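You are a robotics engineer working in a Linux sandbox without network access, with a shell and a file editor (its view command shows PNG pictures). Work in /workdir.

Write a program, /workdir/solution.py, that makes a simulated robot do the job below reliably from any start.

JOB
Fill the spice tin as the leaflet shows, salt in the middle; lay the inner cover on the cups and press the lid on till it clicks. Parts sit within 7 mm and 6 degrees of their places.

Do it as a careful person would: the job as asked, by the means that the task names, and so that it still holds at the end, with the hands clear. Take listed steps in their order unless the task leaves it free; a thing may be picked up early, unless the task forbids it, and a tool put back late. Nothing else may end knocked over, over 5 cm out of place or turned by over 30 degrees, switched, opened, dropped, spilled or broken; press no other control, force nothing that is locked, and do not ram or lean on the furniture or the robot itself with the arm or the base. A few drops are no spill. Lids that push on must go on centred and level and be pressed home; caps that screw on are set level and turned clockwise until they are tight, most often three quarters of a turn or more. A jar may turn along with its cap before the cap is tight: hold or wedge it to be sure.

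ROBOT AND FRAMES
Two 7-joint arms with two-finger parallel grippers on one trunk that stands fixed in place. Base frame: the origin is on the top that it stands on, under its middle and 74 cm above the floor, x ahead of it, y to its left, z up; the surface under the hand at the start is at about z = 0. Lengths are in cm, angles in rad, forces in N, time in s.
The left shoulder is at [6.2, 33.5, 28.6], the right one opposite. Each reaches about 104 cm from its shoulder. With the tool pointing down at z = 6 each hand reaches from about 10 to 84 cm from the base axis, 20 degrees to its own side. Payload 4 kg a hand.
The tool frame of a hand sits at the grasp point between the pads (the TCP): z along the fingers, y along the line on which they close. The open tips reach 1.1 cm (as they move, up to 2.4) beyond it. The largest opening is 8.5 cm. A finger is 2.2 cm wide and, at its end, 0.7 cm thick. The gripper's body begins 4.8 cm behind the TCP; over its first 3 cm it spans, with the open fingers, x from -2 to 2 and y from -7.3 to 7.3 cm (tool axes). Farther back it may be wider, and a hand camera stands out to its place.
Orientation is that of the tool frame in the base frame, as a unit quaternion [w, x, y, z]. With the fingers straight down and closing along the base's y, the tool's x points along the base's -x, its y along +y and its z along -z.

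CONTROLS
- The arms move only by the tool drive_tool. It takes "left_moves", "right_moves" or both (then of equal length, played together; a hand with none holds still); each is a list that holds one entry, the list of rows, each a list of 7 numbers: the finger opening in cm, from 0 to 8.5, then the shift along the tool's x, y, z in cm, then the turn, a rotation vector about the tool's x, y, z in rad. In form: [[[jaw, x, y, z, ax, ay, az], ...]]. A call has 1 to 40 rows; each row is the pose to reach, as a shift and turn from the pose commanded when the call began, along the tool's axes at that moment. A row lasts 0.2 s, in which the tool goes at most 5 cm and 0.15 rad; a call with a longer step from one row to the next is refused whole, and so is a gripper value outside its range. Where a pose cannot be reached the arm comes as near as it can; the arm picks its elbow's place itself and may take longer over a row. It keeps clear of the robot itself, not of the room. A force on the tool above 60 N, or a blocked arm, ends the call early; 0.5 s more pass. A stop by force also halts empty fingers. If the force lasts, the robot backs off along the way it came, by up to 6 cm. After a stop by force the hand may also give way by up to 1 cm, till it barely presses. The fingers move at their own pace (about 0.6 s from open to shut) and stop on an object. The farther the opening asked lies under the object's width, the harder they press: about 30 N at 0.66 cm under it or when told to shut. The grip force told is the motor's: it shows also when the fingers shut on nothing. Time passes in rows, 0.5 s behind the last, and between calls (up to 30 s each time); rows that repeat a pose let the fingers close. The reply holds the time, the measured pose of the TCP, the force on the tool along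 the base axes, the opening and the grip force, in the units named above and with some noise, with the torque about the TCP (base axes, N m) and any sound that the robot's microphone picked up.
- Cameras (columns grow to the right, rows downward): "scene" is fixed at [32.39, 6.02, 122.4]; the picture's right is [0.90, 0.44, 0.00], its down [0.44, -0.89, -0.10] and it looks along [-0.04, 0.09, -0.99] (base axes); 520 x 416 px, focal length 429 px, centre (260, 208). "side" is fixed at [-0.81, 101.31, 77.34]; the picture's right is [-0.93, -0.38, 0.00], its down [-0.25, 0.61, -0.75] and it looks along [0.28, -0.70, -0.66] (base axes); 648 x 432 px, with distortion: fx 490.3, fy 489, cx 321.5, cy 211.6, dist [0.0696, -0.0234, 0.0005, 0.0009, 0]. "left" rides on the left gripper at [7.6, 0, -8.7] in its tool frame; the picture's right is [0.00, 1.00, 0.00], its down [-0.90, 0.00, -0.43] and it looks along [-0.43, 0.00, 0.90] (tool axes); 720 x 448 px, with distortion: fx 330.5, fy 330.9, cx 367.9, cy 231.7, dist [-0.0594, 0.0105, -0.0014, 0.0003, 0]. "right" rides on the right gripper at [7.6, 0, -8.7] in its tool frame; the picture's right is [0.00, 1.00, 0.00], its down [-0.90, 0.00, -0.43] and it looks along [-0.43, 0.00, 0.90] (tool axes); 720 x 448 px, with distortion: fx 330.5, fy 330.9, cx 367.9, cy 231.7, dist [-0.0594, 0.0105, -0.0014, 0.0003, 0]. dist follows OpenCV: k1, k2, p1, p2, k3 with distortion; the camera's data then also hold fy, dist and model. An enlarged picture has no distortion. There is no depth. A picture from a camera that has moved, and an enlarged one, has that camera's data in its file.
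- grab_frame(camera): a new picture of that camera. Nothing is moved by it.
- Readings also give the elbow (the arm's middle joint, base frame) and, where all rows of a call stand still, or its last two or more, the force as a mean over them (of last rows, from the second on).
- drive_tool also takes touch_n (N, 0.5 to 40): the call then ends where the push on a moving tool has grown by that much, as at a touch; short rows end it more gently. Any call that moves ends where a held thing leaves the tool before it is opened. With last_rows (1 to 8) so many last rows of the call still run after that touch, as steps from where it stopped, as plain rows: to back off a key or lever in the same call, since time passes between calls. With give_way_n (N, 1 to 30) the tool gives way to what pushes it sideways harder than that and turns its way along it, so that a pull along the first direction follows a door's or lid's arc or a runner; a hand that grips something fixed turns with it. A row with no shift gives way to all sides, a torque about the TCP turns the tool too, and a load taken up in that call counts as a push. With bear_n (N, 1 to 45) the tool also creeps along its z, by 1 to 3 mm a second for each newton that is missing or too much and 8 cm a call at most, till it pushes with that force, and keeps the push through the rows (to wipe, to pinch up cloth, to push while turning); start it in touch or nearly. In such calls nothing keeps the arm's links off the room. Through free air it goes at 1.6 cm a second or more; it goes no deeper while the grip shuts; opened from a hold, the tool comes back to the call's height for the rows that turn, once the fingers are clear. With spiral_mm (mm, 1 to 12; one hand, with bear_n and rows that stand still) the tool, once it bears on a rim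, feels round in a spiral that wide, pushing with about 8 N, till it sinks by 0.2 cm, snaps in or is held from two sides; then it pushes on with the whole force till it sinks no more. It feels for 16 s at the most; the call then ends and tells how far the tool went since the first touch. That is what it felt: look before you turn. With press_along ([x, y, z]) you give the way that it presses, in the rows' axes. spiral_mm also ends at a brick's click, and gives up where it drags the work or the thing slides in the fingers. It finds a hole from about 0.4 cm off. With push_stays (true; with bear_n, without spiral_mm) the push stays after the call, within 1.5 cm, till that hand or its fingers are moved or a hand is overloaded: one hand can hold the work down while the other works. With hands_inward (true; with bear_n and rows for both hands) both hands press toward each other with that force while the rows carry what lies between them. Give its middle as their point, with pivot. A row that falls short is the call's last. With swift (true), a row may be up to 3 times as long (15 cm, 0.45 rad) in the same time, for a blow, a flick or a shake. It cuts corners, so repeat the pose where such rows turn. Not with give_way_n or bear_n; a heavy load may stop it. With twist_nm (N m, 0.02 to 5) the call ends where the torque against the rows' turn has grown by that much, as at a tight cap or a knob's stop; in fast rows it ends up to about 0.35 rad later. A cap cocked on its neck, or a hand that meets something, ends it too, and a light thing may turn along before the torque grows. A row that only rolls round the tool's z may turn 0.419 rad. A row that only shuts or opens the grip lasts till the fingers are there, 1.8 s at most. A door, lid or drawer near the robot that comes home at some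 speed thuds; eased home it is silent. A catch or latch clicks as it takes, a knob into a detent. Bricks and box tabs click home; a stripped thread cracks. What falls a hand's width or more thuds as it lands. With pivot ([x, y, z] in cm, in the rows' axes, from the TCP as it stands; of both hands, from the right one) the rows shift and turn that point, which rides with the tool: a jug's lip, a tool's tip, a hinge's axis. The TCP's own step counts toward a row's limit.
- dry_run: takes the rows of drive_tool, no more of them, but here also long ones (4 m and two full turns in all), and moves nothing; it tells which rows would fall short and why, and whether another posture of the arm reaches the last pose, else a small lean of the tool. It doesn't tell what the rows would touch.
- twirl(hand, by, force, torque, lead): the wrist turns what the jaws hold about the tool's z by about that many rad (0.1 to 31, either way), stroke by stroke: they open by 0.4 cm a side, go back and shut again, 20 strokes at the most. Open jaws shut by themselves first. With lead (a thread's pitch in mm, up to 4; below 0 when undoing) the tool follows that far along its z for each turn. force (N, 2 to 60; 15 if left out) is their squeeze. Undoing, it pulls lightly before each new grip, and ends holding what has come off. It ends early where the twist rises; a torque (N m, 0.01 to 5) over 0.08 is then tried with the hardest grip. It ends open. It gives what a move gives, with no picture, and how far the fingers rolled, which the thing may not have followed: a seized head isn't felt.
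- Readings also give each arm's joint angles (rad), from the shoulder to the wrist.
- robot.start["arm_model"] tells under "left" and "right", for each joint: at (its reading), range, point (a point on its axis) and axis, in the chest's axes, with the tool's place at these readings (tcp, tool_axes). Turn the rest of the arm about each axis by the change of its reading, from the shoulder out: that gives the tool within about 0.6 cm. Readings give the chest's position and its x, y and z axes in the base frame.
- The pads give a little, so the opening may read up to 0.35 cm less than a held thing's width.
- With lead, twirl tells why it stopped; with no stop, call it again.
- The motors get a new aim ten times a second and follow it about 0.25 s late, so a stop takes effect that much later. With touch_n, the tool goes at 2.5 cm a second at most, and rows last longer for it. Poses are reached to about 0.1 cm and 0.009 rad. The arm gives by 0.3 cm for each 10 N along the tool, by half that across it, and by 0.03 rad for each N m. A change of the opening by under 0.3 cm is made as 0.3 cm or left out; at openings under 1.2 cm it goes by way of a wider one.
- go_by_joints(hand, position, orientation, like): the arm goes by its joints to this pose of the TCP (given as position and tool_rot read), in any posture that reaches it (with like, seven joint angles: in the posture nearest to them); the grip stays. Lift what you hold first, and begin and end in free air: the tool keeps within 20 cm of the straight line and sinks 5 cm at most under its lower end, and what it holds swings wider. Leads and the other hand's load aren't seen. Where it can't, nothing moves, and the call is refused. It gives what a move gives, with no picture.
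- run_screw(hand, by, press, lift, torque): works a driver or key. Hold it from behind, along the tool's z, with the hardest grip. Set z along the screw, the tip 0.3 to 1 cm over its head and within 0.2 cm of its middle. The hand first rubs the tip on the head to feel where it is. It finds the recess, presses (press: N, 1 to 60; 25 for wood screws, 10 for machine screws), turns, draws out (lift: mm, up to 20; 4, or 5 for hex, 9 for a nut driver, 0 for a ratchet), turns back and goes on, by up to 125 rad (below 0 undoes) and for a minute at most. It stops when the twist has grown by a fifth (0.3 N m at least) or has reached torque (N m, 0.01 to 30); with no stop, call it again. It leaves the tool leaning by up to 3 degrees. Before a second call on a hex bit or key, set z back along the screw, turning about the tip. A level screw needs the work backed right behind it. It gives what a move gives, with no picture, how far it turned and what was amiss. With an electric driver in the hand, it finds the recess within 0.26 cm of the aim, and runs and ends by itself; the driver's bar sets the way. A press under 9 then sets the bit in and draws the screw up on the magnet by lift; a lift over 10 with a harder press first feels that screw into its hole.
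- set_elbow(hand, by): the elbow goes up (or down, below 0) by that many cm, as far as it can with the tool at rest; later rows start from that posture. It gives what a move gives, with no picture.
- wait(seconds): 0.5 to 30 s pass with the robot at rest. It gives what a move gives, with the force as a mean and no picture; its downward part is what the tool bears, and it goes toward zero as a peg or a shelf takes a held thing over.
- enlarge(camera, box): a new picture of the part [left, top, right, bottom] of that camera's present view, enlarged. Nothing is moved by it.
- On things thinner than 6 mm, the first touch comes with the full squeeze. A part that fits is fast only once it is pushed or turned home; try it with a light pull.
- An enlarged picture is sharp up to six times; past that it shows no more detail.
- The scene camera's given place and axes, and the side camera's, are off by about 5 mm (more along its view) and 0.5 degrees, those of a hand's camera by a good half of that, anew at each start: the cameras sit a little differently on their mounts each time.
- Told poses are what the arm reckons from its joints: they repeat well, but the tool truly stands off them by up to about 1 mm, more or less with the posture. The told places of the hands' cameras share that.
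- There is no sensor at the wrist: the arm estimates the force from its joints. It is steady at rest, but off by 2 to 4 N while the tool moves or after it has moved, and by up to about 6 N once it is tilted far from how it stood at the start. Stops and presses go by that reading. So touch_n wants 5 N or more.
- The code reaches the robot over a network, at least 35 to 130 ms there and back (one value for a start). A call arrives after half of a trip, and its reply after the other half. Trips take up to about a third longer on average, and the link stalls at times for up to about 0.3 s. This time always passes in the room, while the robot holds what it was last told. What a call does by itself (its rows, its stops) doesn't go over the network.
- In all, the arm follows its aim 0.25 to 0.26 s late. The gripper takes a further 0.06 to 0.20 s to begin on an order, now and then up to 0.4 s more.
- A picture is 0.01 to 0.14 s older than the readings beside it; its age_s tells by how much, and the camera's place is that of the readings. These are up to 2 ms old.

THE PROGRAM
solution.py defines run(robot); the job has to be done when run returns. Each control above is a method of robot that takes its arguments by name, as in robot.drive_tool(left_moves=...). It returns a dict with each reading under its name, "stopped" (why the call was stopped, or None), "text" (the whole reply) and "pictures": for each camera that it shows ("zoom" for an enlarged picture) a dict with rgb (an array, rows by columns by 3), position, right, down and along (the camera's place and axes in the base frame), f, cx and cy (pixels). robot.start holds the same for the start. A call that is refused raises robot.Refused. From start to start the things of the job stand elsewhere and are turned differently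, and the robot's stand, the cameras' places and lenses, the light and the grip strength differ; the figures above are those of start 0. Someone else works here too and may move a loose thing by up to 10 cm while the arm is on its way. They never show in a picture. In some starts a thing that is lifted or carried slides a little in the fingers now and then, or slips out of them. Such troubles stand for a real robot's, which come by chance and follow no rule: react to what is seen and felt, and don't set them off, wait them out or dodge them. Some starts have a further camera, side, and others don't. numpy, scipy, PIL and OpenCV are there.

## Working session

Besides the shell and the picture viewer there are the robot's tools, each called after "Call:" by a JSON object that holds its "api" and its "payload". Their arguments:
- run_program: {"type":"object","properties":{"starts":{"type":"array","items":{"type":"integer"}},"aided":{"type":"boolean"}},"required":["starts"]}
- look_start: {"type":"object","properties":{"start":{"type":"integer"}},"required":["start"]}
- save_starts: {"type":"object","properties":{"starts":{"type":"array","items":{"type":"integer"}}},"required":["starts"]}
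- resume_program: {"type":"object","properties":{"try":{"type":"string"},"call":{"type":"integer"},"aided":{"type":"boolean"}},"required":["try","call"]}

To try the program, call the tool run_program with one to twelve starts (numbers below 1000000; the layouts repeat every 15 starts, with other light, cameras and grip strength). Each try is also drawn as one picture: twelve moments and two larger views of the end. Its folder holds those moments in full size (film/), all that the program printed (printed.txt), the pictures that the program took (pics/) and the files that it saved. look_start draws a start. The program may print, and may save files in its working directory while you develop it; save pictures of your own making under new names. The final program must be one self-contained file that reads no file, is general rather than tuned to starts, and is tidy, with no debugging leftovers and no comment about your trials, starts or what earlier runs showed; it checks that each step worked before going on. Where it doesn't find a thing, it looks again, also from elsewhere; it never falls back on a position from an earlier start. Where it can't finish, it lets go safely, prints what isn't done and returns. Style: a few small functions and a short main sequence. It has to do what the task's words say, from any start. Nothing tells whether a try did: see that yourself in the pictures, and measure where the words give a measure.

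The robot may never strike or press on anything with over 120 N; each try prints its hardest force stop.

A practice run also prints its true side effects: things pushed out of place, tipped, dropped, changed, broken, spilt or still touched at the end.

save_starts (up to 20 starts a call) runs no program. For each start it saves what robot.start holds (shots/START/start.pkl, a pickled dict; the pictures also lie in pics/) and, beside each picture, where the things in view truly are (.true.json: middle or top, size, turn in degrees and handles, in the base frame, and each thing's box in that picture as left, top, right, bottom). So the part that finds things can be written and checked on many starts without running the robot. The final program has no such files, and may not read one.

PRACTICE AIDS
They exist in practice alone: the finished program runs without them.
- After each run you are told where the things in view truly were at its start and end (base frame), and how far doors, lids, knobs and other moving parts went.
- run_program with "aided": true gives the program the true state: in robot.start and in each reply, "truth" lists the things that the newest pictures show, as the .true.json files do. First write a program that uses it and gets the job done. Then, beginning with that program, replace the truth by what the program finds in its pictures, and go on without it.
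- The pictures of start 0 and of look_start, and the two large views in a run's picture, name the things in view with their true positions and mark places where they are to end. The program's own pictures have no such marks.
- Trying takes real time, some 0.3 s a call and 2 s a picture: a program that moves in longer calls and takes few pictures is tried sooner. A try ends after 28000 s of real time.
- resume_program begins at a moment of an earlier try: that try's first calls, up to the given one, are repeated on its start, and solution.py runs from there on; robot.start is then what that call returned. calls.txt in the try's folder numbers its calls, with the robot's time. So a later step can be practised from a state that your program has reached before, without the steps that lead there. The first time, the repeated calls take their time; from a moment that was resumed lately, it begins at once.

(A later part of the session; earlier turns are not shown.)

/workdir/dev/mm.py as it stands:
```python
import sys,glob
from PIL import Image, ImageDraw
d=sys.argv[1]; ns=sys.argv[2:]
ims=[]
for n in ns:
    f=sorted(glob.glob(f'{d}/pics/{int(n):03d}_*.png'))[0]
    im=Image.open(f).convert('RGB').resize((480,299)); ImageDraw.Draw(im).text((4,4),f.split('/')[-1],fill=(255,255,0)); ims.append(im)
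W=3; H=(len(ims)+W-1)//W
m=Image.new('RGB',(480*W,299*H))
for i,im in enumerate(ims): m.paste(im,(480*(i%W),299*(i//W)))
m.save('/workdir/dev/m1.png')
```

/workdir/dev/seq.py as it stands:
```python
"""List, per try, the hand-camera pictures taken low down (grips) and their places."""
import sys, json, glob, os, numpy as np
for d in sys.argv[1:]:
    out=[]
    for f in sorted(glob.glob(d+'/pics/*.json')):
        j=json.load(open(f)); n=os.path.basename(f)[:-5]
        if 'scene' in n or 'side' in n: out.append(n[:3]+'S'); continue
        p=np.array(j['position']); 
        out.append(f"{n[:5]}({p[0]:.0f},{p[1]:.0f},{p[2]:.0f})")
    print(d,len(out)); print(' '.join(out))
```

Call:
{"api": "run_program", "payload": {"starts": [1012,1013,1014,2015,2027,2028,2029,2030,2031,2032,2033,2034]}}

```text
start 1012: the program ran to its end; ended at 475 s after 293 calls; force stops 0; side effects: none; picture: runs/032_start1012/film.png
truly, at the start (base frame, cm): spice tin middle [33.4, 20.0, 3.7], turned -92.0 degrees; salt cup middle [14.8, 44.2, 2.3], turned -69.0 degrees; turmeric cup middle [17.6, 10.9, 2.3], turned -114.0 degrees; chilli cup middle [35.7, 34.4, 2.3], turned -84.0 degrees; coriander cup middle [33.2, 3.3, 2.3], turned -83.0 degrees; mustard seed cup middle [23.9, 44.0, 2.3], turned -106.0 degrees; fennel cup middle [17.3, 23.0, 2.3], turned -73.0 degrees; cumin cup middle [16.2, 0.9, 2.3], turned -84.0 degrees; inner cover middle [38.0, 60.5, 1.0], turned -101.0 degrees; window lid middle [34.2, -22.4, 1.9], turned -123.0 degrees; leaflet middle [60.9, 21.7, 13.3], turned -95.0 degrees
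truly, at the end (base frame, cm): spice tin middle [33.4, 19.8, 3.7], turned -92.0 degrees; turmeric cup middle [36.4, 14.5, 2.7], turned -71.0 degrees; chilli cup middle [39.3, 19.8, 2.7], turned -158.0 degrees; coriander cup middle [36.3, 25.0, 2.7], turned 25.0 degrees; mustard seed cup middle [30.3, 24.9, 2.7], turned 176.0 degrees; fennel cup middle [27.4, 19.8, 2.7], turned -87.0 degrees; cumin cup middle [30.3, 14.6, 2.7], turned -154.0 degrees; inner cover middle [33.5, 19.7, 5.9], turned -175.0 degrees; window lid middle [33.4, 19.8, 8.1], turned -79.0 degrees

start 1013: the program ran to its end; ended at 262 s after 168 calls; force stops 0; side effects: dabba fennel is still touched; picture: runs/032_start1013/film.png
truly, at the start (base frame, cm): spice tin middle [31.2, 19.4, 3.7], turned -91.0 degrees; salt cup middle [21.8, 46.0, 2.3], turned -54.0 degrees; turmeric cup middle [12.3, 15.5, 2.3], turned -102.0 degrees; chilli cup middle [38.7, 39.0, 2.3], turned -86.0 degrees; coriander cup middle [32.6, 3.7, 2.3], turned -87.0 degrees; mustard seed cup middle [34.0, 46.8, 2.3], turned -95.0 degrees; fennel cup middle [18.6, 34.0, 2.3], turned -87.0 degrees; cumin cup middle [17.1, -2.3, 2.3], turned -127.0 degrees; inner cover middle [41.0, 60.8, 1.0], turned -85.0 degrees; window lid middle [41.7, -15.8, 1.9], turned -86.0 degrees; leaflet middle [54.1, 22.9, 13.3], turned -92.0 degrees
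truly, at the end (base frame, cm): spice tin middle [31.4, 19.4, 3.7], turned -91.0 degrees; salt cup middle [21.8, 46.0, 2.3], turned -54.0 degrees; turmeric cup middle [34.2, 14.3, 2.7], turned -58.0 degrees; chilli cup middle [37.4, 19.1, 2.7], turned -57.0 degrees; coriander cup middle [34.5, 24.5, 2.7], turned 19.0 degrees; mustard seed cup middle [34.0, 46.8, 2.3], turned -95.0 degrees; fennel cup middle [18.6, 34.0, 7.9], turned -87.0 degrees; cumin cup middle [28.2, 14.3, 2.7], turned -130.0 degrees; inner cover middle [41.0, 60.8, 1.0], turned -85.0 degrees; window lid middle [41.7, -15.8, 1.9], turned -86.0 degrees; leaflet middle [54.1, 22.9, 13.3], turned -92.0 degrees
Not in place: fennel, mustard, salt, cover, lid (the right hand did not get where it was sent).

start 1014: the program ran to its end; ended at 439 s after 265 calls; force stops 0; side effects: none; picture: runs/032_start1014/film.png
truly, at the start (base frame, cm): spice tin middle [31.6, 19.6, 3.7], turned -92.0 degrees; salt cup middle [13.6, 44.0, 2.3], turned -95.0 degrees; turmeric cup middle [13.2, 13.5, 2.3], turned -119.0 degrees; chilli cup middle [31.9, 34.7, 2.3], turned -115.0 degrees; coriander cup middle [34.3, 4.2, 2.3], turned -76.0 degrees; mustard seed cup middle [37.0, 45.3, 2.3], turned -65.0 degrees; fennel cup middle [15.6, 24.0, 2.3], turned -109.0 degrees; cumin cup middle [18.5, -4.0, 2.3], turned -87.0 degrees; inner cover middle [20.7, 60.4, 1.0], turned -89.0 degrees; window lid middle [29.7, -21.7, 1.9], turned -93.0 degrees; leaflet middle [57.6, 30.8, 13.3], turned -78.0 degrees
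truly, at the end (base frame, cm): spice tin middle [31.7, 19.5, 3.7], turned -92.0 degrees; salt cup middle [31.8, 19.5, 2.7], turned 176.0 degrees; turmeric cup middle [34.6, 14.3, 2.7], turned -71.0 degrees; chilli cup middle [37.7, 19.3, 2.7], turned -161.0 degrees; coriander cup middle [34.7, 24.5, 2.7], turned 46.0 degrees; mustard seed cup middle [28.9, 24.7, 2.7], turned -158.0 degrees; fennel cup middle [25.7, 19.5, 2.7], turned 10.0 degrees; cumin cup middle [28.6, 14.4, 2.7], turned -116.0 degrees; inner cover middle [31.8, 19.4, 5.9], turned -178.0 degrees; window lid middle [31.7, 19.5, 8.1], turned -63.0 degrees

start 2015: the program ran to its end; ended at 606 s after 328 calls; force stops 0; side effects: none; picture: runs/032_start2015/film.png
truly, at the start (base frame, cm): spice tin middle [23.7, 12.6, 3.7], turned -137.0 degrees; salt cup middle [18.2, 35.0, 2.3], turned -118.0 degrees; turmeric cup middle [2.3, 15.8, 2.3], turned -112.0 degrees; chilli cup middle [36.0, 21.0, 2.3], turned -130.0 degrees; coriander cup middle [9.6, 5.7, 2.3], turned -157.0 degrees; mustard seed cup middle [41.1, 27.8, 2.3], turned -149.0 degrees; fennel cup middle [27.6, 29.2, 2.3], turned -133.0 degrees; cumin cup middle [-7.1, 9.3, 2.3], turned -126.0 degrees; inner cover middle [52.2, 41.8, 1.0], turned -169.0 degrees; window lid middle [-5.4, -19.2, 1.9], turned -140.0 degrees; leaflet middle [46.1, -0.9, 13.3], turned -139.0 degrees
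truly, at the end (base frame, cm): spice tin middle [23.6, 12.5, 3.7], turned -137.0 degrees; salt cup middle [23.7, 12.5, 2.7], turned 34.0 degrees; turmeric cup middle [22.0, 6.8, 2.7], turned 8.0 degrees; chilli cup middle [27.9, 8.5, 2.7], turned 154.0 degrees; coriander cup middle [29.4, 14.1, 2.7], turned -154.0 degrees; mustard seed cup middle [25.1, 18.4, 2.7], turned 108.0 degrees; fennel cup middle [19.5, 16.9, 2.7], turned -111.0 degrees; cumin cup middle [17.8, 11.2, 2.7], turned 130.0 degrees; inner cover middle [23.6, 12.5, 5.9], turned 130.0 degrees; window lid middle [23.6, 12.5, 8.1], turned 160.0 degrees

start 2027: the program ran to its end; ended at 471 s after 284 calls; force stops 0; side effects: none; picture: runs/032_start2027/film.png
truly, at the start (base frame, cm): spice tin middle [30.9, 19.6, 3.7], turned -97.0 degrees; salt cup middle [14.9, 45.2, 2.3], turned -92.0 degrees; turmeric cup middle [12.8, 11.3, 2.3], turned -114.0 degrees; chilli cup middle [34.4, 35.1, 2.3], turned -100.0 degrees; coriander cup middle [38.5, 3.1, 2.3], turned -101.0 degrees; mustard seed cup middle [39.2, 46.1, 2.3], turned -106.0 degrees; fennel cup middle [25.1, 36.0, 2.3], turned -70.0 degrees; cumin cup middle [16.5, -0.7, 2.3], turned -99.0 degrees; inner cover middle [20.9, 60.0, 1.0], turned -98.0 degrees; window lid middle [40.5, -19.8, 1.9], turned -98.0 degrees; leaflet middle [57.4, 31.7, 13.3], turned -97.0 degrees
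truly, at the end (base frame, cm): spice tin middle [31.0, 19.7, 3.7], turned -97.0 degrees; salt cup middle [31.0, 19.6, 2.7], turned -168.0 degrees; turmeric cup middle [34.0, 14.4, 2.7], turned -71.0 degrees; chilli cup middle [36.9, 19.7, 2.7], turned -140.0 degrees; coriander cup middle [33.9, 25.0, 2.7], turned 2.0 degrees; mustard seed cup middle [28.1, 24.8, 2.7], turned 177.0 degrees; fennel cup middle [25.1, 19.9, 2.7], turned -129.0 degrees; cumin cup middle [27.9, 14.5, 2.7], turned -113.0 degrees; inner cover middle [31.0, 19.6, 5.9], turned 172.0 degrees; window lid middle [31.0, 19.7, 8.1], turned -68.0 degrees

start 2028: the program ran to its end; ended at 529 s after 345 calls; force stops 0; side effects: none; picture: runs/032_start2028/film.png
truly, at the start (base frame, cm): spice tin middle [31.1, 20.0, 3.7], turned -83.0 degrees; salt cup middle [19.6, 42.9, 2.3], turned -85.0 degrees; turmeric cup middle [22.4, 4.2, 2.3], turned -75.0 degrees; chilli cup middle [33.6, 35.4, 2.3], turned -87.0 degrees; coriander cup middle [35.2, 4.6, 2.3], turned -96.0 degrees; mustard seed cup middle [29.0, 44.1, 2.3], turned -106.0 degrees; fennel cup middle [11.7, 23.6, 2.3], turned -92.0 degrees; cumin cup middle [13.1, 7.0, 2.3], turned -99.0 degrees; inner cover middle [28.1, 59.1, 1.0], turned -98.0 degrees; window lid middle [32.2, -19.4, 1.9], turned -96.0 degrees; leaflet middle [57.4, 29.5, 13.3], turned -81.0 degrees
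truly, at the end (base frame, cm): spice tin middle [31.2, 19.9, 3.7], turned -83.0 degrees; salt cup middle [31.3, 19.8, 2.7], turned -137.0 degrees; turmeric cup middle [34.3, 14.8, 2.7], turned -73.0 degrees; chilli cup middle [37.3, 19.9, 2.7], turned -168.0 degrees; coriander cup middle [34.2, 25.1, 2.7], turned 8.0 degrees; mustard seed cup middle [28.2, 25.1, 2.7], turned 151.0 degrees; fennel cup middle [25.3, 20.1, 2.7], turned -48.0 degrees; cumin cup middle [28.2, 14.8, 2.7], turned -132.0 degrees; inner cover middle [31.3, 19.9, 5.9], turned -173.0 degrees; window lid middle [31.2, 19.9, 8.1], turned -65.0 degrees

start 2029: the program ran to its end; ended at 459 s after 265 calls; force stops 0; side effects: none; picture: runs/032_start2029/film.png
truly, at the start (base frame, cm): spice tin middle [31.3, 19.4, 3.7], turned -89.0 degrees; salt cup middle [13.5, 44.2, 2.3], turned -61.0 degrees; turmeric cup middle [14.3, 7.3, 2.3], turned -110.0 degrees; chilli cup middle [34.4, 34.1, 2.3], turned -99.0 degrees; coriander cup middle [33.7, 3.1, 2.3], turned -87.0 degrees; mustard seed cup middle [34.7, 44.3, 2.3], turned -104.0 degrees; fennel cup middle [25.7, 39.5, 2.3], turned -89.0 degrees; cumin cup middle [21.1, -2.8, 2.3], turned -61.0 degrees; inner cover middle [22.6, 59.9, 1.0], turned -79.0 degrees; window lid middle [37.6, -13.5, 1.9], turned -91.0 degrees; leaflet middle [55.3, 24.1, 13.3], turned -82.0 degrees
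truly, at the end (base frame, cm): spice tin middle [31.3, 19.2, 3.7], turned -89.0 degrees; salt cup middle [31.5, 19.0, 2.7], turned -108.0 degrees; turmeric cup middle [34.4, 14.0, 2.7], turned -93.0 degrees; chilli cup middle [37.3, 19.3, 2.7], turned 164.0 degrees; coriander cup middle [34.3, 24.4, 2.7], turned 20.0 degrees; mustard seed cup middle [28.3, 24.3, 2.7], turned 179.0 degrees; fennel cup middle [25.3, 19.1, 2.7], turned 91.0 degrees; cumin cup middle [28.2, 14.1, 2.7], turned -64.0 degrees; inner cover middle [31.4, 19.0, 5.9], turned -170.0 degrees; window lid middle [31.3, 19.2, 8.1], turned -61.0 degrees

start 2030: the program ran to its end; ended at 552 s after 286 calls; force stops 0; side effects: none; picture: runs/032_start2030/film.png
truly, at the start (base frame, cm): spice tin middle [23.7, 12.6, 3.7], turned -137.0 degrees; salt cup middle [18.2, 35.0, 2.3], turned -118.0 degrees; turmeric cup middle [2.3, 15.8, 2.3], turned -112.0 degrees; chilli cup middle [36.0, 21.0, 2.3], turned -130.0 degrees; coriander cup middle [9.6, 5.7, 2.3], turned -157.0 degrees; mustard seed cup middle [41.1, 27.8, 2.3], turned -149.0 degrees; fennel cup middle [27.6, 29.2, 2.3], turned -133.0 degrees; cumin cup middle [-7.1, 9.3, 2.3], turned -126.0 degrees; inner cover middle [52.2, 41.8, 1.0], turned -169.0 degrees; window lid middle [-5.4, -19.2, 1.9], turned -140.0 degrees; leaflet middle [46.1, -0.9, 13.3], turned -139.0 degrees
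truly, at the end (base frame, cm): spice tin middle [23.7, 12.5, 3.7], turned -137.0 degrees; salt cup middle [23.9, 12.6, 2.7], turned 35.0 degrees; turmeric cup middle [22.3, 6.7, 2.7], turned 8.0 degrees; chilli cup middle [28.1, 8.4, 2.7], turned 154.0 degrees; coriander cup middle [29.5, 14.2, 2.7], turned -153.0 degrees; mustard seed cup middle [25.5, 18.3, 2.7], turned 122.0 degrees; fennel cup middle [19.6, 16.6, 2.7], turned -76.0 degrees; cumin cup middle [18.1, 10.9, 2.7], turned 130.0 degrees; inner cover middle [23.9, 12.5, 5.9], turned 130.0 degrees; window lid middle [23.7, 12.5, 8.1], turned 160.0 degrees

start 2031: the program ran to its end; ended at 1811 s after 805 calls; force stops 0; side effects: none; picture: runs/032_start2031/film.png
truly, at the start (base frame, cm): spice tin middle [29.8, 19.1, 3.7], turned -92.0 degrees; salt cup middle [16.5, 44.6, 2.3], turned -85.0 degrees; turmeric cup middle [11.7, 12.7, 2.3], turned -86.0 degrees; chilli cup middle [34.9, 36.0, 2.3], turned -96.0 degrees; coriander cup middle [20.7, 3.9, 2.3], turned -98.0 degrees; mustard seed cup middle [29.0, 44.5, 2.3], turned -86.0 degrees; fennel cup middle [21.6, 35.7, 2.3], turned -57.0 degrees; cumin cup middle [11.0, 0.8, 2.3], turned -66.0 degrees; inner cover middle [38.4, 60.9, 1.0], turned -120.0 degrees; window lid middle [26.0, -21.1, 1.9], turned -63.0 degrees; leaflet middle [62.3, 14.1, 13.3], turned -91.0 degrees
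truly, at the end (base frame, cm): spice tin middle [29.7, 19.1, 3.7], turned -92.0 degrees; salt cup middle [29.8, 19.2, 2.7], turned -159.0 degrees; turmeric cup middle [32.7, 13.9, 2.7], turned -42.0 degrees; chilli cup middle [35.7, 19.2, 2.7], turned -98.0 degrees; coriander cup middle [32.8, 24.3, 2.7], turned -108.0 degrees; mustard seed cup middle [27.0, 24.4, 2.7], turned -135.0 degrees; fennel cup middle [23.9, 19.3, 2.7], turned -145.0 degrees; cumin cup middle [16.8, -4.1, 2.8], turned 150.0 degrees; inner cover middle [38.4, 60.9, 1.0], turned -120.0 degrees; window lid middle [26.0, -21.1, 1.9], turned -63.0 degrees
Not in place: cover, lid (the parts do not stay in their places).

start 2032: the program ran to its end; ended at 499 s after 297 calls; force stops 0; side effects: none; picture: runs/032_start2032/film.png
truly, at the start (base frame, cm): spice tin middle [33.4, 20.0, 3.7], turned -92.0 degrees; salt cup middle [14.8, 44.2, 2.3], turned -69.0 degrees; turmeric cup middle [17.6, 10.9, 2.3], turned -114.0 degrees; chilli cup middle [35.7, 34.4, 2.3], turned -84.0 degrees; coriander cup middle [33.2, 3.3, 2.3], turned -83.0 degrees; mustard seed cup middle [23.9, 44.0, 2.3], turned -106.0 degrees; fennel cup middle [17.3, 23.0, 2.3], turned -73.0 degrees; cumin cup middle [16.2, 0.9, 2.3], turned -84.0 degrees; inner cover middle [38.0, 60.5, 1.0], turned -101.0 degrees; window lid middle [34.2, -22.4, 1.9], turned -123.0 degrees; leaflet middle [60.9, 21.7, 13.3], turned -95.0 degrees
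truly, at the end (base frame, cm): spice tin middle [33.5, 20.0, 3.7], turned -92.0 degrees; salt cup middle [33.7, 19.9, 2.7], turned -157.0 degrees; turmeric cup middle [36.5, 14.7, 2.7], turned -70.0 degrees; chilli cup middle [39.5, 20.0, 2.7], turned -145.0 degrees; coriander cup middle [36.5, 25.1, 2.7], turned -78.0 degrees; mustard seed cup middle [30.5, 25.1, 2.7], turned 164.0 degrees; fennel cup middle [27.5, 20.0, 2.7], turned -87.0 degrees; cumin cup middle [30.6, 14.8, 2.7], turned -132.0 degrees; inner cover middle [33.6, 19.9, 5.9], turned 179.0 degrees; window lid middle [33.5, 20.0, 8.1], turned -78.0 degrees

start 2033: the program ran to its end; ended at 441 s after 260 calls; force stops 0; side effects: none; picture: runs/032_start2033/film.png
truly, at the start (base frame, cm): spice tin middle [31.2, 19.4, 3.7], turned -91.0 degrees; salt cup middle [21.8, 46.0, 2.3], turned -54.0 degrees; turmeric cup middle [12.3, 15.5, 2.3], turned -102.0 degrees; chilli cup middle [38.7, 39.0, 2.3], turned -86.0 degrees; coriander cup middle [32.6, 3.7, 2.3], turned -87.0 degrees; mustard seed cup middle [34.0, 46.8, 2.3], turned -95.0 degrees; fennel cup middle [18.6, 34.0, 2.3], turned -87.0 degrees; cumin cup middle [17.1, -2.3, 2.3], turned -127.0 degrees; inner cover middle [41.0, 60.8, 1.0], turned -85.0 degrees; window lid middle [41.7, -15.8, 1.9], turned -86.0 degrees; leaflet middle [54.1, 22.9, 13.3], turned -92.0 degrees
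truly, at the end (base frame, cm): spice tin middle [30.9, 19.3, 3.7], turned -91.0 degrees; salt cup middle [30.7, 19.1, 2.7], turned -132.0 degrees; turmeric cup middle [33.8, 13.9, 2.7], turned -70.0 degrees; chilli cup middle [36.7, 19.2, 2.7], turned -55.0 degrees; coriander cup middle [33.8, 24.3, 2.7], turned 33.0 degrees; mustard seed cup middle [27.8, 24.4, 2.7], turned 178.0 degrees; fennel cup middle [24.9, 19.4, 2.7], turned 109.0 degrees; cumin cup middle [27.8, 14.2, 2.7], turned -141.0 degrees; inner cover middle [30.9, 19.2, 5.9], turned -160.0 degrees; window lid middle [30.9, 19.3, 8.1], turned -56.0 degrees

start 2034: the program ran to its end; ended at 490 s after 307 calls; force stops 0; side effects: none; picture: runs/032_start2034/film.png
truly, at the start (base frame, cm): spice tin middle [31.6, 19.6, 3.7], turned -92.0 degrees; salt cup middle [13.6, 44.0, 2.3], turned -95.0 degrees; turmeric cup middle [13.2, 13.5, 2.3], turned -119.0 degrees; chilli cup middle [31.9, 34.7, 2.3], turned -115.0 degrees; coriander cup middle [34.3, 4.2, 2.3], turned -76.0 degrees; mustard seed cup middle [37.0, 45.3, 2.3], turned -65.0 degrees; fennel cup middle [15.6, 24.0, 2.3], turned -109.0 degrees; cumin cup middle [18.5, -4.0, 2.3], turned -87.0 degrees; inner cover middle [20.7, 60.4, 1.0], turned -89.0 degrees; window lid middle [29.7, -21.7, 1.9], turned -93.0 degrees; leaflet middle [57.6, 30.8, 13.3], turned -78.0 degrees
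truly, at the end (base frame, cm): spice tin middle [31.8, 19.7, 3.7], turned -92.0 degrees; salt cup middle [31.9, 19.8, 2.7], turned 175.0 degrees; turmeric cup middle [34.6, 14.5, 2.7], turned -29.0 degrees; chilli cup middle [37.8, 19.5, 2.7], turned 168.0 degrees; coriander cup middle [35.0, 24.8, 2.7], turned 27.0 degrees; mustard seed cup middle [28.9, 24.9, 2.7], turned -138.0 degrees; fennel cup middle [25.9, 19.7, 2.7], turned 111.0 degrees; cumin cup middle [28.6, 14.6, 2.7], turned -86.0 degrees; inner cover middle [31.8, 19.7, 5.9], turned -179.0 degrees; window lid middle [31.8, 19.7, 8.1], turned -55.0 degrees
```

```bash
cd /workdir; python3 dev/seq.py runs/032_start1013 | tr ' ' '\n' | tail -8 | tr '\n' ' '; echo; sed -n '126,142p;166,168p' runs/032_start1013/calls.txt; cat dev/wrap.py; python3 dev/seq.py runs/032_start2031 | sed 's/,2[0-9])/)/g'
```

```text
119_r(21,4,17) 122_r(21,4,14) 125_r(21,4,23) 128_r(32,21,23) 136_r(35,26,26) 140_r(27,35,23) 142_r(26,36,17) 145_r(26,36,14) 
126 213.5 s drive_tool
127 214.6 s drive_tool
128 215.7 s drive_tool
129 216.9 s drive_tool
130 218.2 s drive_tool
131 219.4 s drive_tool
132 220.7 s drive_tool
133 221.9 s drive_tool
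134 223.2 s drive_tool
135 224.3 s drive_tool
136 225.5 s drive_tool
137 226.6 s drive_tool
138 227.7 s drive_tool
139 228.8 s drive_tool
140 229.9 s drive_tool
141 231.0 s drive_tool
142 232.2 s drive_tool
166 259.4 s drive_tool
167 260.5 s drive_tool
168 261.7 s drive_tool


# ---------------------------------------------------------------- development wrapper
import pickle as _pickle, traceback as _tb, sys as _sys
_TRUE = {"spice tin": "tin", "inner cover": "cover", "window lid": "lid", "mustard seed cup": "mustard", **{n + " cup": n for n in CUPS}}
_L = dict(txt=[], pics=[], truth={}, clock=0, events=[])
np.set_printoptions(suppress=True, precision=2)
class _Stop(Exception): pass
def _log(*a): _L["txt"].append(f"{_L['clock']:6.1f} " + " ".join(map(str, a)))
def _where():
    f, names = _sys._getframe(), []
    while f:
        if f.f_code.co_name in ("find", "calibrate", "inspect", "pick_up", "let_go", "set_down", "set_into_tin", "reseat", "press_home", "rescue", "search_at", "park", "survey", "free_hands"): names.append(f.f_code.co_name)
        f = f.f_back
    return "<".join(names)
_call = Room.call
def _logged_call(self, control, **kw):
    r = _call(self, control, **kw); _L["room"] = self
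    if _L["clock"] > _L.get("since", 0) + 750: _L["since"] = 1e9; _L["events"].append("GAVE UP"); raise _Stop()
    _L["clock"] = r.get("clock", _L["clock"]); _L["n"] = _L.get("n", 0) + 1
    for t in r.get("truth", []):
        if t["name"] in _TRUE: _L["truth"][_TRUE[t["name"]]] = t
    if control in ("drive_tool", "set_elbow"):
        h = self.hands["left_moves" in kw or kw.get("hand") == "left"]
        if control == "set_elbow": _log("ELBOW"); _L["elbow"] = _L.get("elbow", 0) + 1
        extra = [l[:110] for l in r["text"].split("\n") if not l.startswith(("clock", "left", "right", "chest"))]
        _log(f"#{_L['n']}", _where(), h.side, h.pose(), "w", h.read("grip_width"), "gf", h.read("finger_force"), "F", h.read("wrist_force"), "q", h.read("joint angles").round(1), "el %.0f" % ((h.read("elbow") - h.shoulder)[:2] @ unit(angle(h.wrist(h.pose())) + np.pi / 2)), extra or "")
    elif control == "dry_run":
        if "every row" not in r["text"]: _log("DRY", _where(), r["text"][:260]); _L["events"].append("dry")
    elif control == "grab_frame":
        p = dict(r["pictures"][kw["camera"]]); p["rgb"] = cv2.imencode(".jpg", p["rgb"][..., ::-1], [1, 95])[1]
        _L["pics"].append(dict(label=_where(), cam=kw["camera"], pic=p, truth=dict(_L["truth"]), clock=_L["clock"], shift={h.side: h.rotation().apply(h.camera_shift) for h in self.hands}))
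        _log(f"#{_L['n']} pic", len(_L["pics"]) - 1, kw["camera"], _where())
    return r
Room.call = _logged_call
_fit = fit_circle
def fit_circle(pic, shape, xy, z, *a):
    c, r, q = _fit(pic, shape, xy, z, *a)
    near = [(norm(np.array(t["centre"][:2]) - c), n) for n, t in _L["truth"].items() if SHAPES[n] is shape]
    n = min(near)[1] if near else "?"
    _log("   FIT", _where(), n, c, f"dr {r - shape.edge_radius:.2f} q {q:.2f} moved {norm(c - xy):.2f} err", c - _L["truth"][n]["centre"][:2] if near else "")
    return c, r, q
_init = Trouble.__init__
def _trouble(self, *a):
    _init(self, *a); _log("TROUBLE", _where(), *a); _L["events"].append(f"{_L['clock']:.0f}s {a[0]}")
Trouble.__init__ = _trouble
_assemble, _slide, _cal, _fit_lie, _rescue, _take = assemble, reseat, calibrate, fit_lie, rescue, take_hold
def assemble(room, names):
    _assemble(room, names); _L["since"] = _L["clock"]; T = _L["truth"]; name = names[-1]
    _log("PLACED", name, "seen", room.at[name] - room.at["tin"] - room.slot(name), "true", np.subtract(T[name]["centre"], T["tin"]["centre"])[:2] - room.slot(name) if name in T and "tin" in T else "")
def _true(name):
    t = _L["truth"].get(name); return f"true {t['centre']} tilt {t['tilt']}" if t else ""
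def fit_lie(room, pics, name, xy):
    lie, match = _fit_lie(room, pics, name, xy)
    _log("LIE", name, lie, "tilt %.0f match %.2f" % (np.degrees(np.arccos(lie[5])), match), _true(name)); return lie, match
def rescue(room, name):
    lie, top = room.fallen[name]
    _log("RESCUE", name, lie, top, _true(name)); _L["events"].append(f"{_L['clock']:.0f}s RESCUE {name} tilt {np.degrees(np.arccos(lie[5])):.0f} r {norm(lie[:2] - room.at['tin']):.0f} z {lie[2]:.0f}" + (" nomouth" if top is None else ""))
    _rescue(room, name)
def take_hold(hand, name, hold):
    _log("HOLD", name, hand.pose(), "hold", np.array(hold)); return _take(hand, name, hold)
def reseat(room, name):
    _log("SLIDE", name, room.at[name] - room.seat(name)); _L["events"].append(f"reseat {name} {norm(room.at[name] - room.seat(name)):.2f}"); return _slide(room, name)
def calibrate(hand):
    _cal(hand); _log("CAL", hand.side, hand.camera_shift)
_run = run
def run(robot):
    try: _run(robot)
    except Exception as e: _log(_tb.format_exc()); print(_tb.format_exc()[-700:] if type(e).__name__ != "_Stop" else "")
    open("log.txt", "w").write("\n".join(_L["txt"]) + "\n"); _pickle.dump(_L["pics"], open("pics.pkl", "wb"))
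    print("events:", [e for e in _L["events"] if e != "dry"], "dry", _L["events"].count("dry"), "elbow", _L.get("elbow", 0))
runs/032_start2031 186
000_l(34,62,43) 000_r(38,8,39) 000S 000S 006_r(42,-33) 010_l(18,75) 011S 016_r(24,23) 020_r(35,26) 023_r(38,16) 030_l(34,26) 033_l(37,15) 037_l(26,12) 045_r(26,11) 047_r(25,10,17) 050S 053_r(27,15) 057_r(26,2) 059_r(26,2,17) 063_r(26,2,14) 065_r(26,2) 069_r(37,31) 077_r(34,26) 084_l(44,37) 086_l(42,36,17) 090_l(42,36,14) 092_l(42,36) 095_l(44,19) 104_l(36,15) 110_r(15,21) 113_r(14,20,17) 116_r(14,20,14) 118_r(14,20) 122_r(29,21) 130_r(34,26) 133_r(19,5) 136_r(18,5,17) 139_r(18,5,14) 141_r(18,5) 144_r(31,20) 152_r(34,26) 156_r(21,41) 158_r(20,41,19) 161_r(20,41,15) 164_r(20,41) 174_r(16,17) 176_r(16,17,17) 179_r(16,17,14) 181_r(16,17) 185_r(32,19) 193_r(34,26) 198_l(37,49) 201_l(36,48,17) 204_l(36,48,14) 206_l(36,48) 218_r(17,14) 221_r(17,14,18) 224_r(17,14,14) 226_r(17,14) 229_r(23,31) 237_r(34,26) 242_l(25,53) 244_l(24,52,14) 248_l(24,52,11) 250_l(24,52) 259_l(38,48) 262_l(38,48,17) 265_l(37,48,14) 267_l(37,48) 270_l(36,15) 278_l(36,15) 279S 282_l(38,8) 285_l(27,27) 301_r(34,26) 302S 305_r(33,35) 308_r(14,24) 312_r(33,13) 316_r(32,7) 320_r(24,38) 338S 342_l(7,2) 345_l(22,-9) 348_l(22,13) 352_l(32,2) 356_l(9,2) 370S 373_l(22,-9) 376_l(22,13) 380_l(7,2) 381S 384_l(14,14) 387_l(33,3) 390_l(33,25) 393_l(24,-12) 398_l(3,16) 412S 416_l(9,-2) 419_l(36,15) 422_l(19,-4) 424_l(19,-5,17) 427_l(19,-5,14) 429_l(19,-4) 432_l(23,7) 440_l(36,15) 441S 444_l(38,8) 447_l(27,27) 450_l(36,15) 451S 454_l(37,8) 457_l(27,27) 473_r(34,26) 474S 477_r(33,35) 480_r(14,24) 484_r(33,13) 488_r(12,16) 493_r(42,33) 510S 513_l(10,2) 516_l(21,-9) 519_l(21,13) 522_l(32,2) 526_l(9,2) 540S 543_l(22,-9) 546_l(22,13) 550_l(7,2) 553_l(24,-12) 557_l(3,16) 571S 574_l(7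,-2) 577_l(26,-4) 580_l(18,14) 584_l(7,-3) 588_l(30,11) 603S 607_r(8,6) 611_r(18,-10) 614_r(26,8) 617_r(29,-6) 621_r(6,7) 634S 637_r(21,13) 640_r(10,2) 644_r(21,-9) 648_r(7,7) 652_r(30,-7) 667S 670_l(21,-9) 673_l(21,13) 677_l(10,2) 680_l(25,-14) 684_l(3,14) 698S 702_l(7,-7) 705_l(26,-9) 708_l(18,9) 713_l(6,7) 717_l(28,-15) 733S 736_r(9,3) 740_r(18,-15) 743_r(26,3) 746_r(29,-11) 750_r(9,0) 767S 770_l(21,-14) 773_l(21,8) 777_l(7,-5) 781_l(24,-19) 785_l(9,3) 798S 802_l(10,-16) 805_l(29,-5) 810_l(10,1) 813_l(4,-12) 817_l(33,-0) 829S 833_l(5,-11) 836_l(27,-11) 839_l(19,7) 843_l(31,3) 847_l(4,-13)
```

View /workdir/runs/032_start1013/film.png

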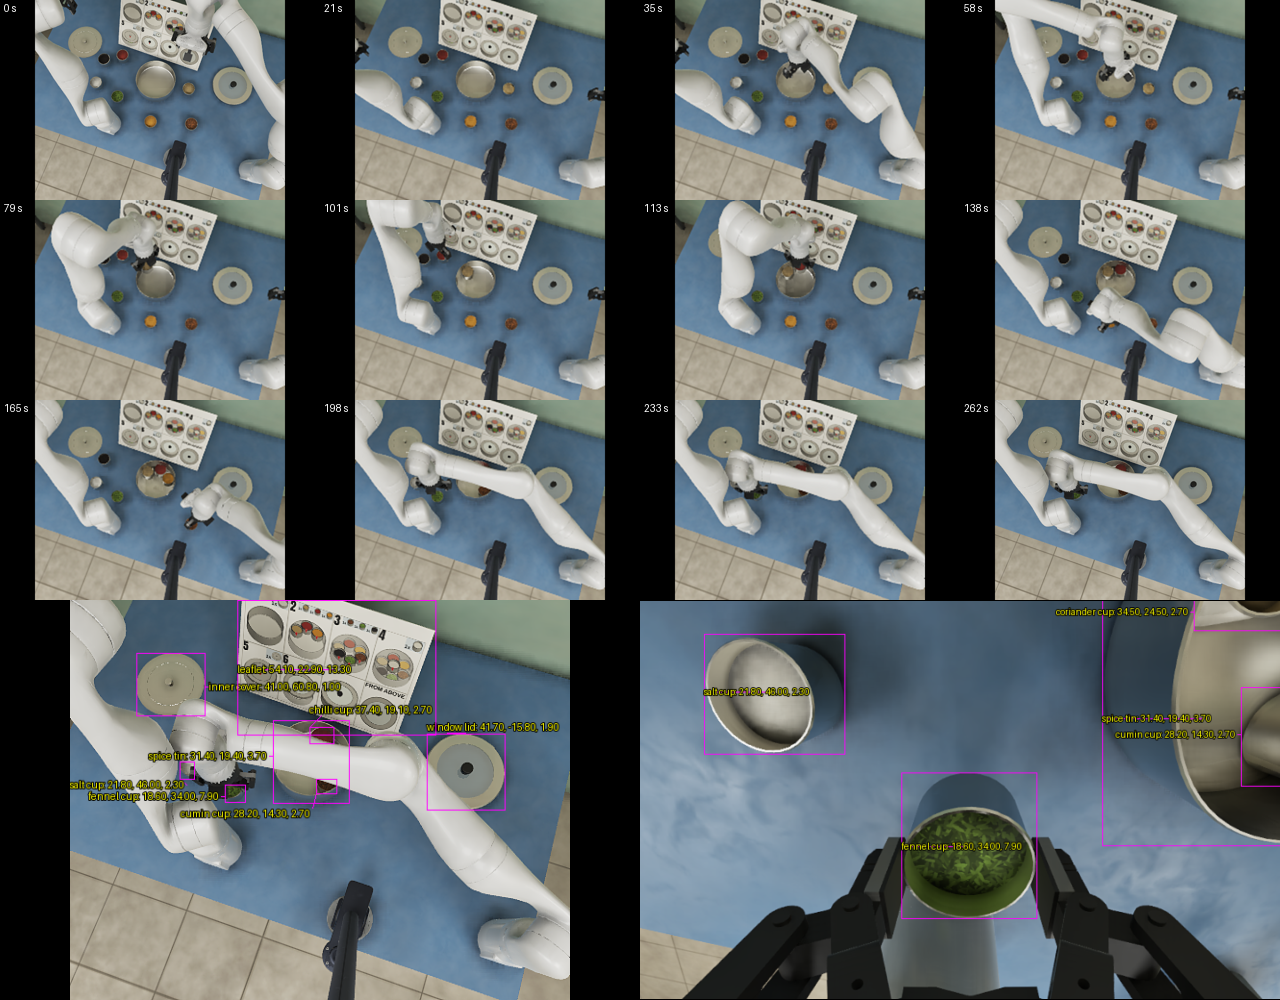

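```bash
cd /workdir; sed -n '116,125p' runs/032_start1013/calls.txt; cat > solution.py <<'E'
def run(robot):
    print(robot.start["text"])
    print(robot.dry_run(right_moves=[[[4.7,0,0,-1,0,0,0],[4.7,0,0,-2,0,0,0],[4.7,0,0,-4,0,0,0]]])["text"])
    print(robot.drive_tool(right_moves=[[[4.7,0,0,-1,0,0,0],[4.7,0,0,-2,0,0,0],[4.7,0,0,-4,0,0,0]]])["text"][:700])
E
```

```text
116 201.8 s drive_tool
117 201.9 s grab_frame
118 204.3 s drive_tool
119 205.9 s drive_tool
120 206.0 s grab_frame
121 207.6 s drive_tool
122 208.8 s drive_tool
123 210.1 s drive_tool
124 211.2 s drive_tool
125 212.3 s drive_tool
```

Call:
{"api": "resume_program", "payload": {"try": "032_start1013", "call": 121}}

```text
start 1013: the program ran to its end; ended at 208 s after 2 calls; force stops 0; side effects: dabba fennel is still touched; picture: runs/033_start1013/film.png
truly, at the start (base frame, cm): spice tin middle [31.2, 19.4, 3.7], turned -91.0 degrees; salt cup middle [21.8, 46.0, 2.3], turned -54.0 degrees; turmeric cup middle [12.3, 15.5, 2.3], turned -102.0 degrees; chilli cup middle [38.7, 39.0, 2.3], turned -86.0 degrees; coriander cup middle [32.6, 3.7, 2.3], turned -87.0 degrees; mustard seed cup middle [34.0, 46.8, 2.3], turned -95.0 degrees; fennel cup middle [18.6, 34.0, 2.3], turned -87.0 degrees; cumin cup middle [17.1, -2.3, 2.3], turned -127.0 degrees; inner cover middle [41.0, 60.8, 1.0], turned -85.0 degrees; window lid middle [41.7, -15.8, 1.9], turned -86.0 degrees; leaflet middle [54.1, 22.9, 13.3], turned -92.0 degrees
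truly, at the end (base frame, cm): spice tin middle [31.4, 19.4, 3.7], turned -91.0 degrees; salt cup middle [21.8, 46.0, 2.3], turned -54.0 degrees; turmeric cup middle [34.2, 14.3, 2.7], turned -58.0 degrees; chilli cup middle [37.4, 19.1, 2.7], turned -57.0 degrees; coriander cup middle [34.5, 24.5, 2.7], turned 19.0 degrees; mustard seed cup middle [34.0, 46.8, 2.3], turned -95.0 degrees; fennel cup middle [18.6, 34.0, 8.0], turned -87.0 degrees; cumin cup middle [28.2, 14.3, 2.7], turned -130.0 degrees; inner cover middle [41.0, 60.8, 1.0], turned -85.0 degrees; window lid middle [41.7, -15.8, 1.9], turned -86.0 degrees; leaflet middle [54.1, 22.9, 13.3], turned -92.0 degrees
clock: 207.6
left_position: [15.58, 67.69, 20.08]
left_tool_rot: [-0.003, 0.795, 0.606, -0.002]
left_wrist_force: [0.5, -0.1, -2.6]
left_wrist_torque: [0.07, -0.05, -0.04]
left_grip_width: 8.51
left_finger_force: 0.0
left_joint angles: [-0.597, 0.321, 0.902, 1.965, -0.293, 0.99, 0.335]
left_elbow: [17.0, 41.41, 68.28]
right_position: [18.55, 33.99, 11.07]
right_tool_rot: [-0.002, 0.991, 0.134, -0.001]
right_wrist_force: [-0.1, -1.0, -1.6]
right_wrist_torque: [0.04, 0.12, 0.1]
right_grip_width: 5.6
right_finger_force: 27.5
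right_joint angles: [1.157, 1.222, -0.956, 0.658, 0.874, 1.506, -1.412]
right_elbow: [22.59, 2.7, 43.39]
right hand out of reach, approached as far as the arm can: row 5 (row 5: the arm would meet the other arm; short by 0.5 cm and 0.0 rad)
right joints allow a turn about the tool's z of: [1.047, -0.873]
chest position: [-0.0, 0.0, 28.58]
chest axes: [[1.0, 0.0, 0.0], [0.0, 1.0, 0.0], [0.0, 0.0, 1.0]]
right hand would fall short: row 1, 2, 3 (row 1: the arm would meet the other arm; short by 1.0 cm and 0.0 rad; no clear posture reaches the last pose from here; it does with the tool turned by [0.244, 0.07, 0.0] rad about the base axes)
clock: 208.4
left_position: [15.58, 67.69, 20.08]
left_tool_rot: [-0.003, 0.795, 0.606, -0.002]
left_wrist_force: [0.5, 0.1, -2.6]
left_wrist_torque: [0.04, -0.05, -0.03]
left_grip_width: 8.51
left_finger_force: 0.0
left_joint angles: [-0.597, 0.321, 0.902, 1.965, -0.293, 0.99, 0.335]
left_elbow: [17.0, 41.41, 68.28]
right_position: [18.55, 33.99, 11.05]
right_tool_rot: [-0.002, 0.991, 0.134, -0.001]
right_wrist_force: [-0.2, -0.9, -1.8]
right_wrist_torque: [0.0, 0.12, 0.1]
right_grip_width: 5.6
right_finger_force: 28.5
right_joint angles: [1.157, 1.222, -0.956, 0.658, 0.874, 1.506, -1.412]
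right_elbow: [22.59, 2.7, 43.39]
right hand out of reach, approached as far as the arm can: row 1 (row
```

```bash
cd /workdir; cp dev/main.py solution.py; python3 dev/mm.py runs/032_start2031 237 270 278 282 285 301 305 316 320 338 342 352
```

```text
(no output)
```

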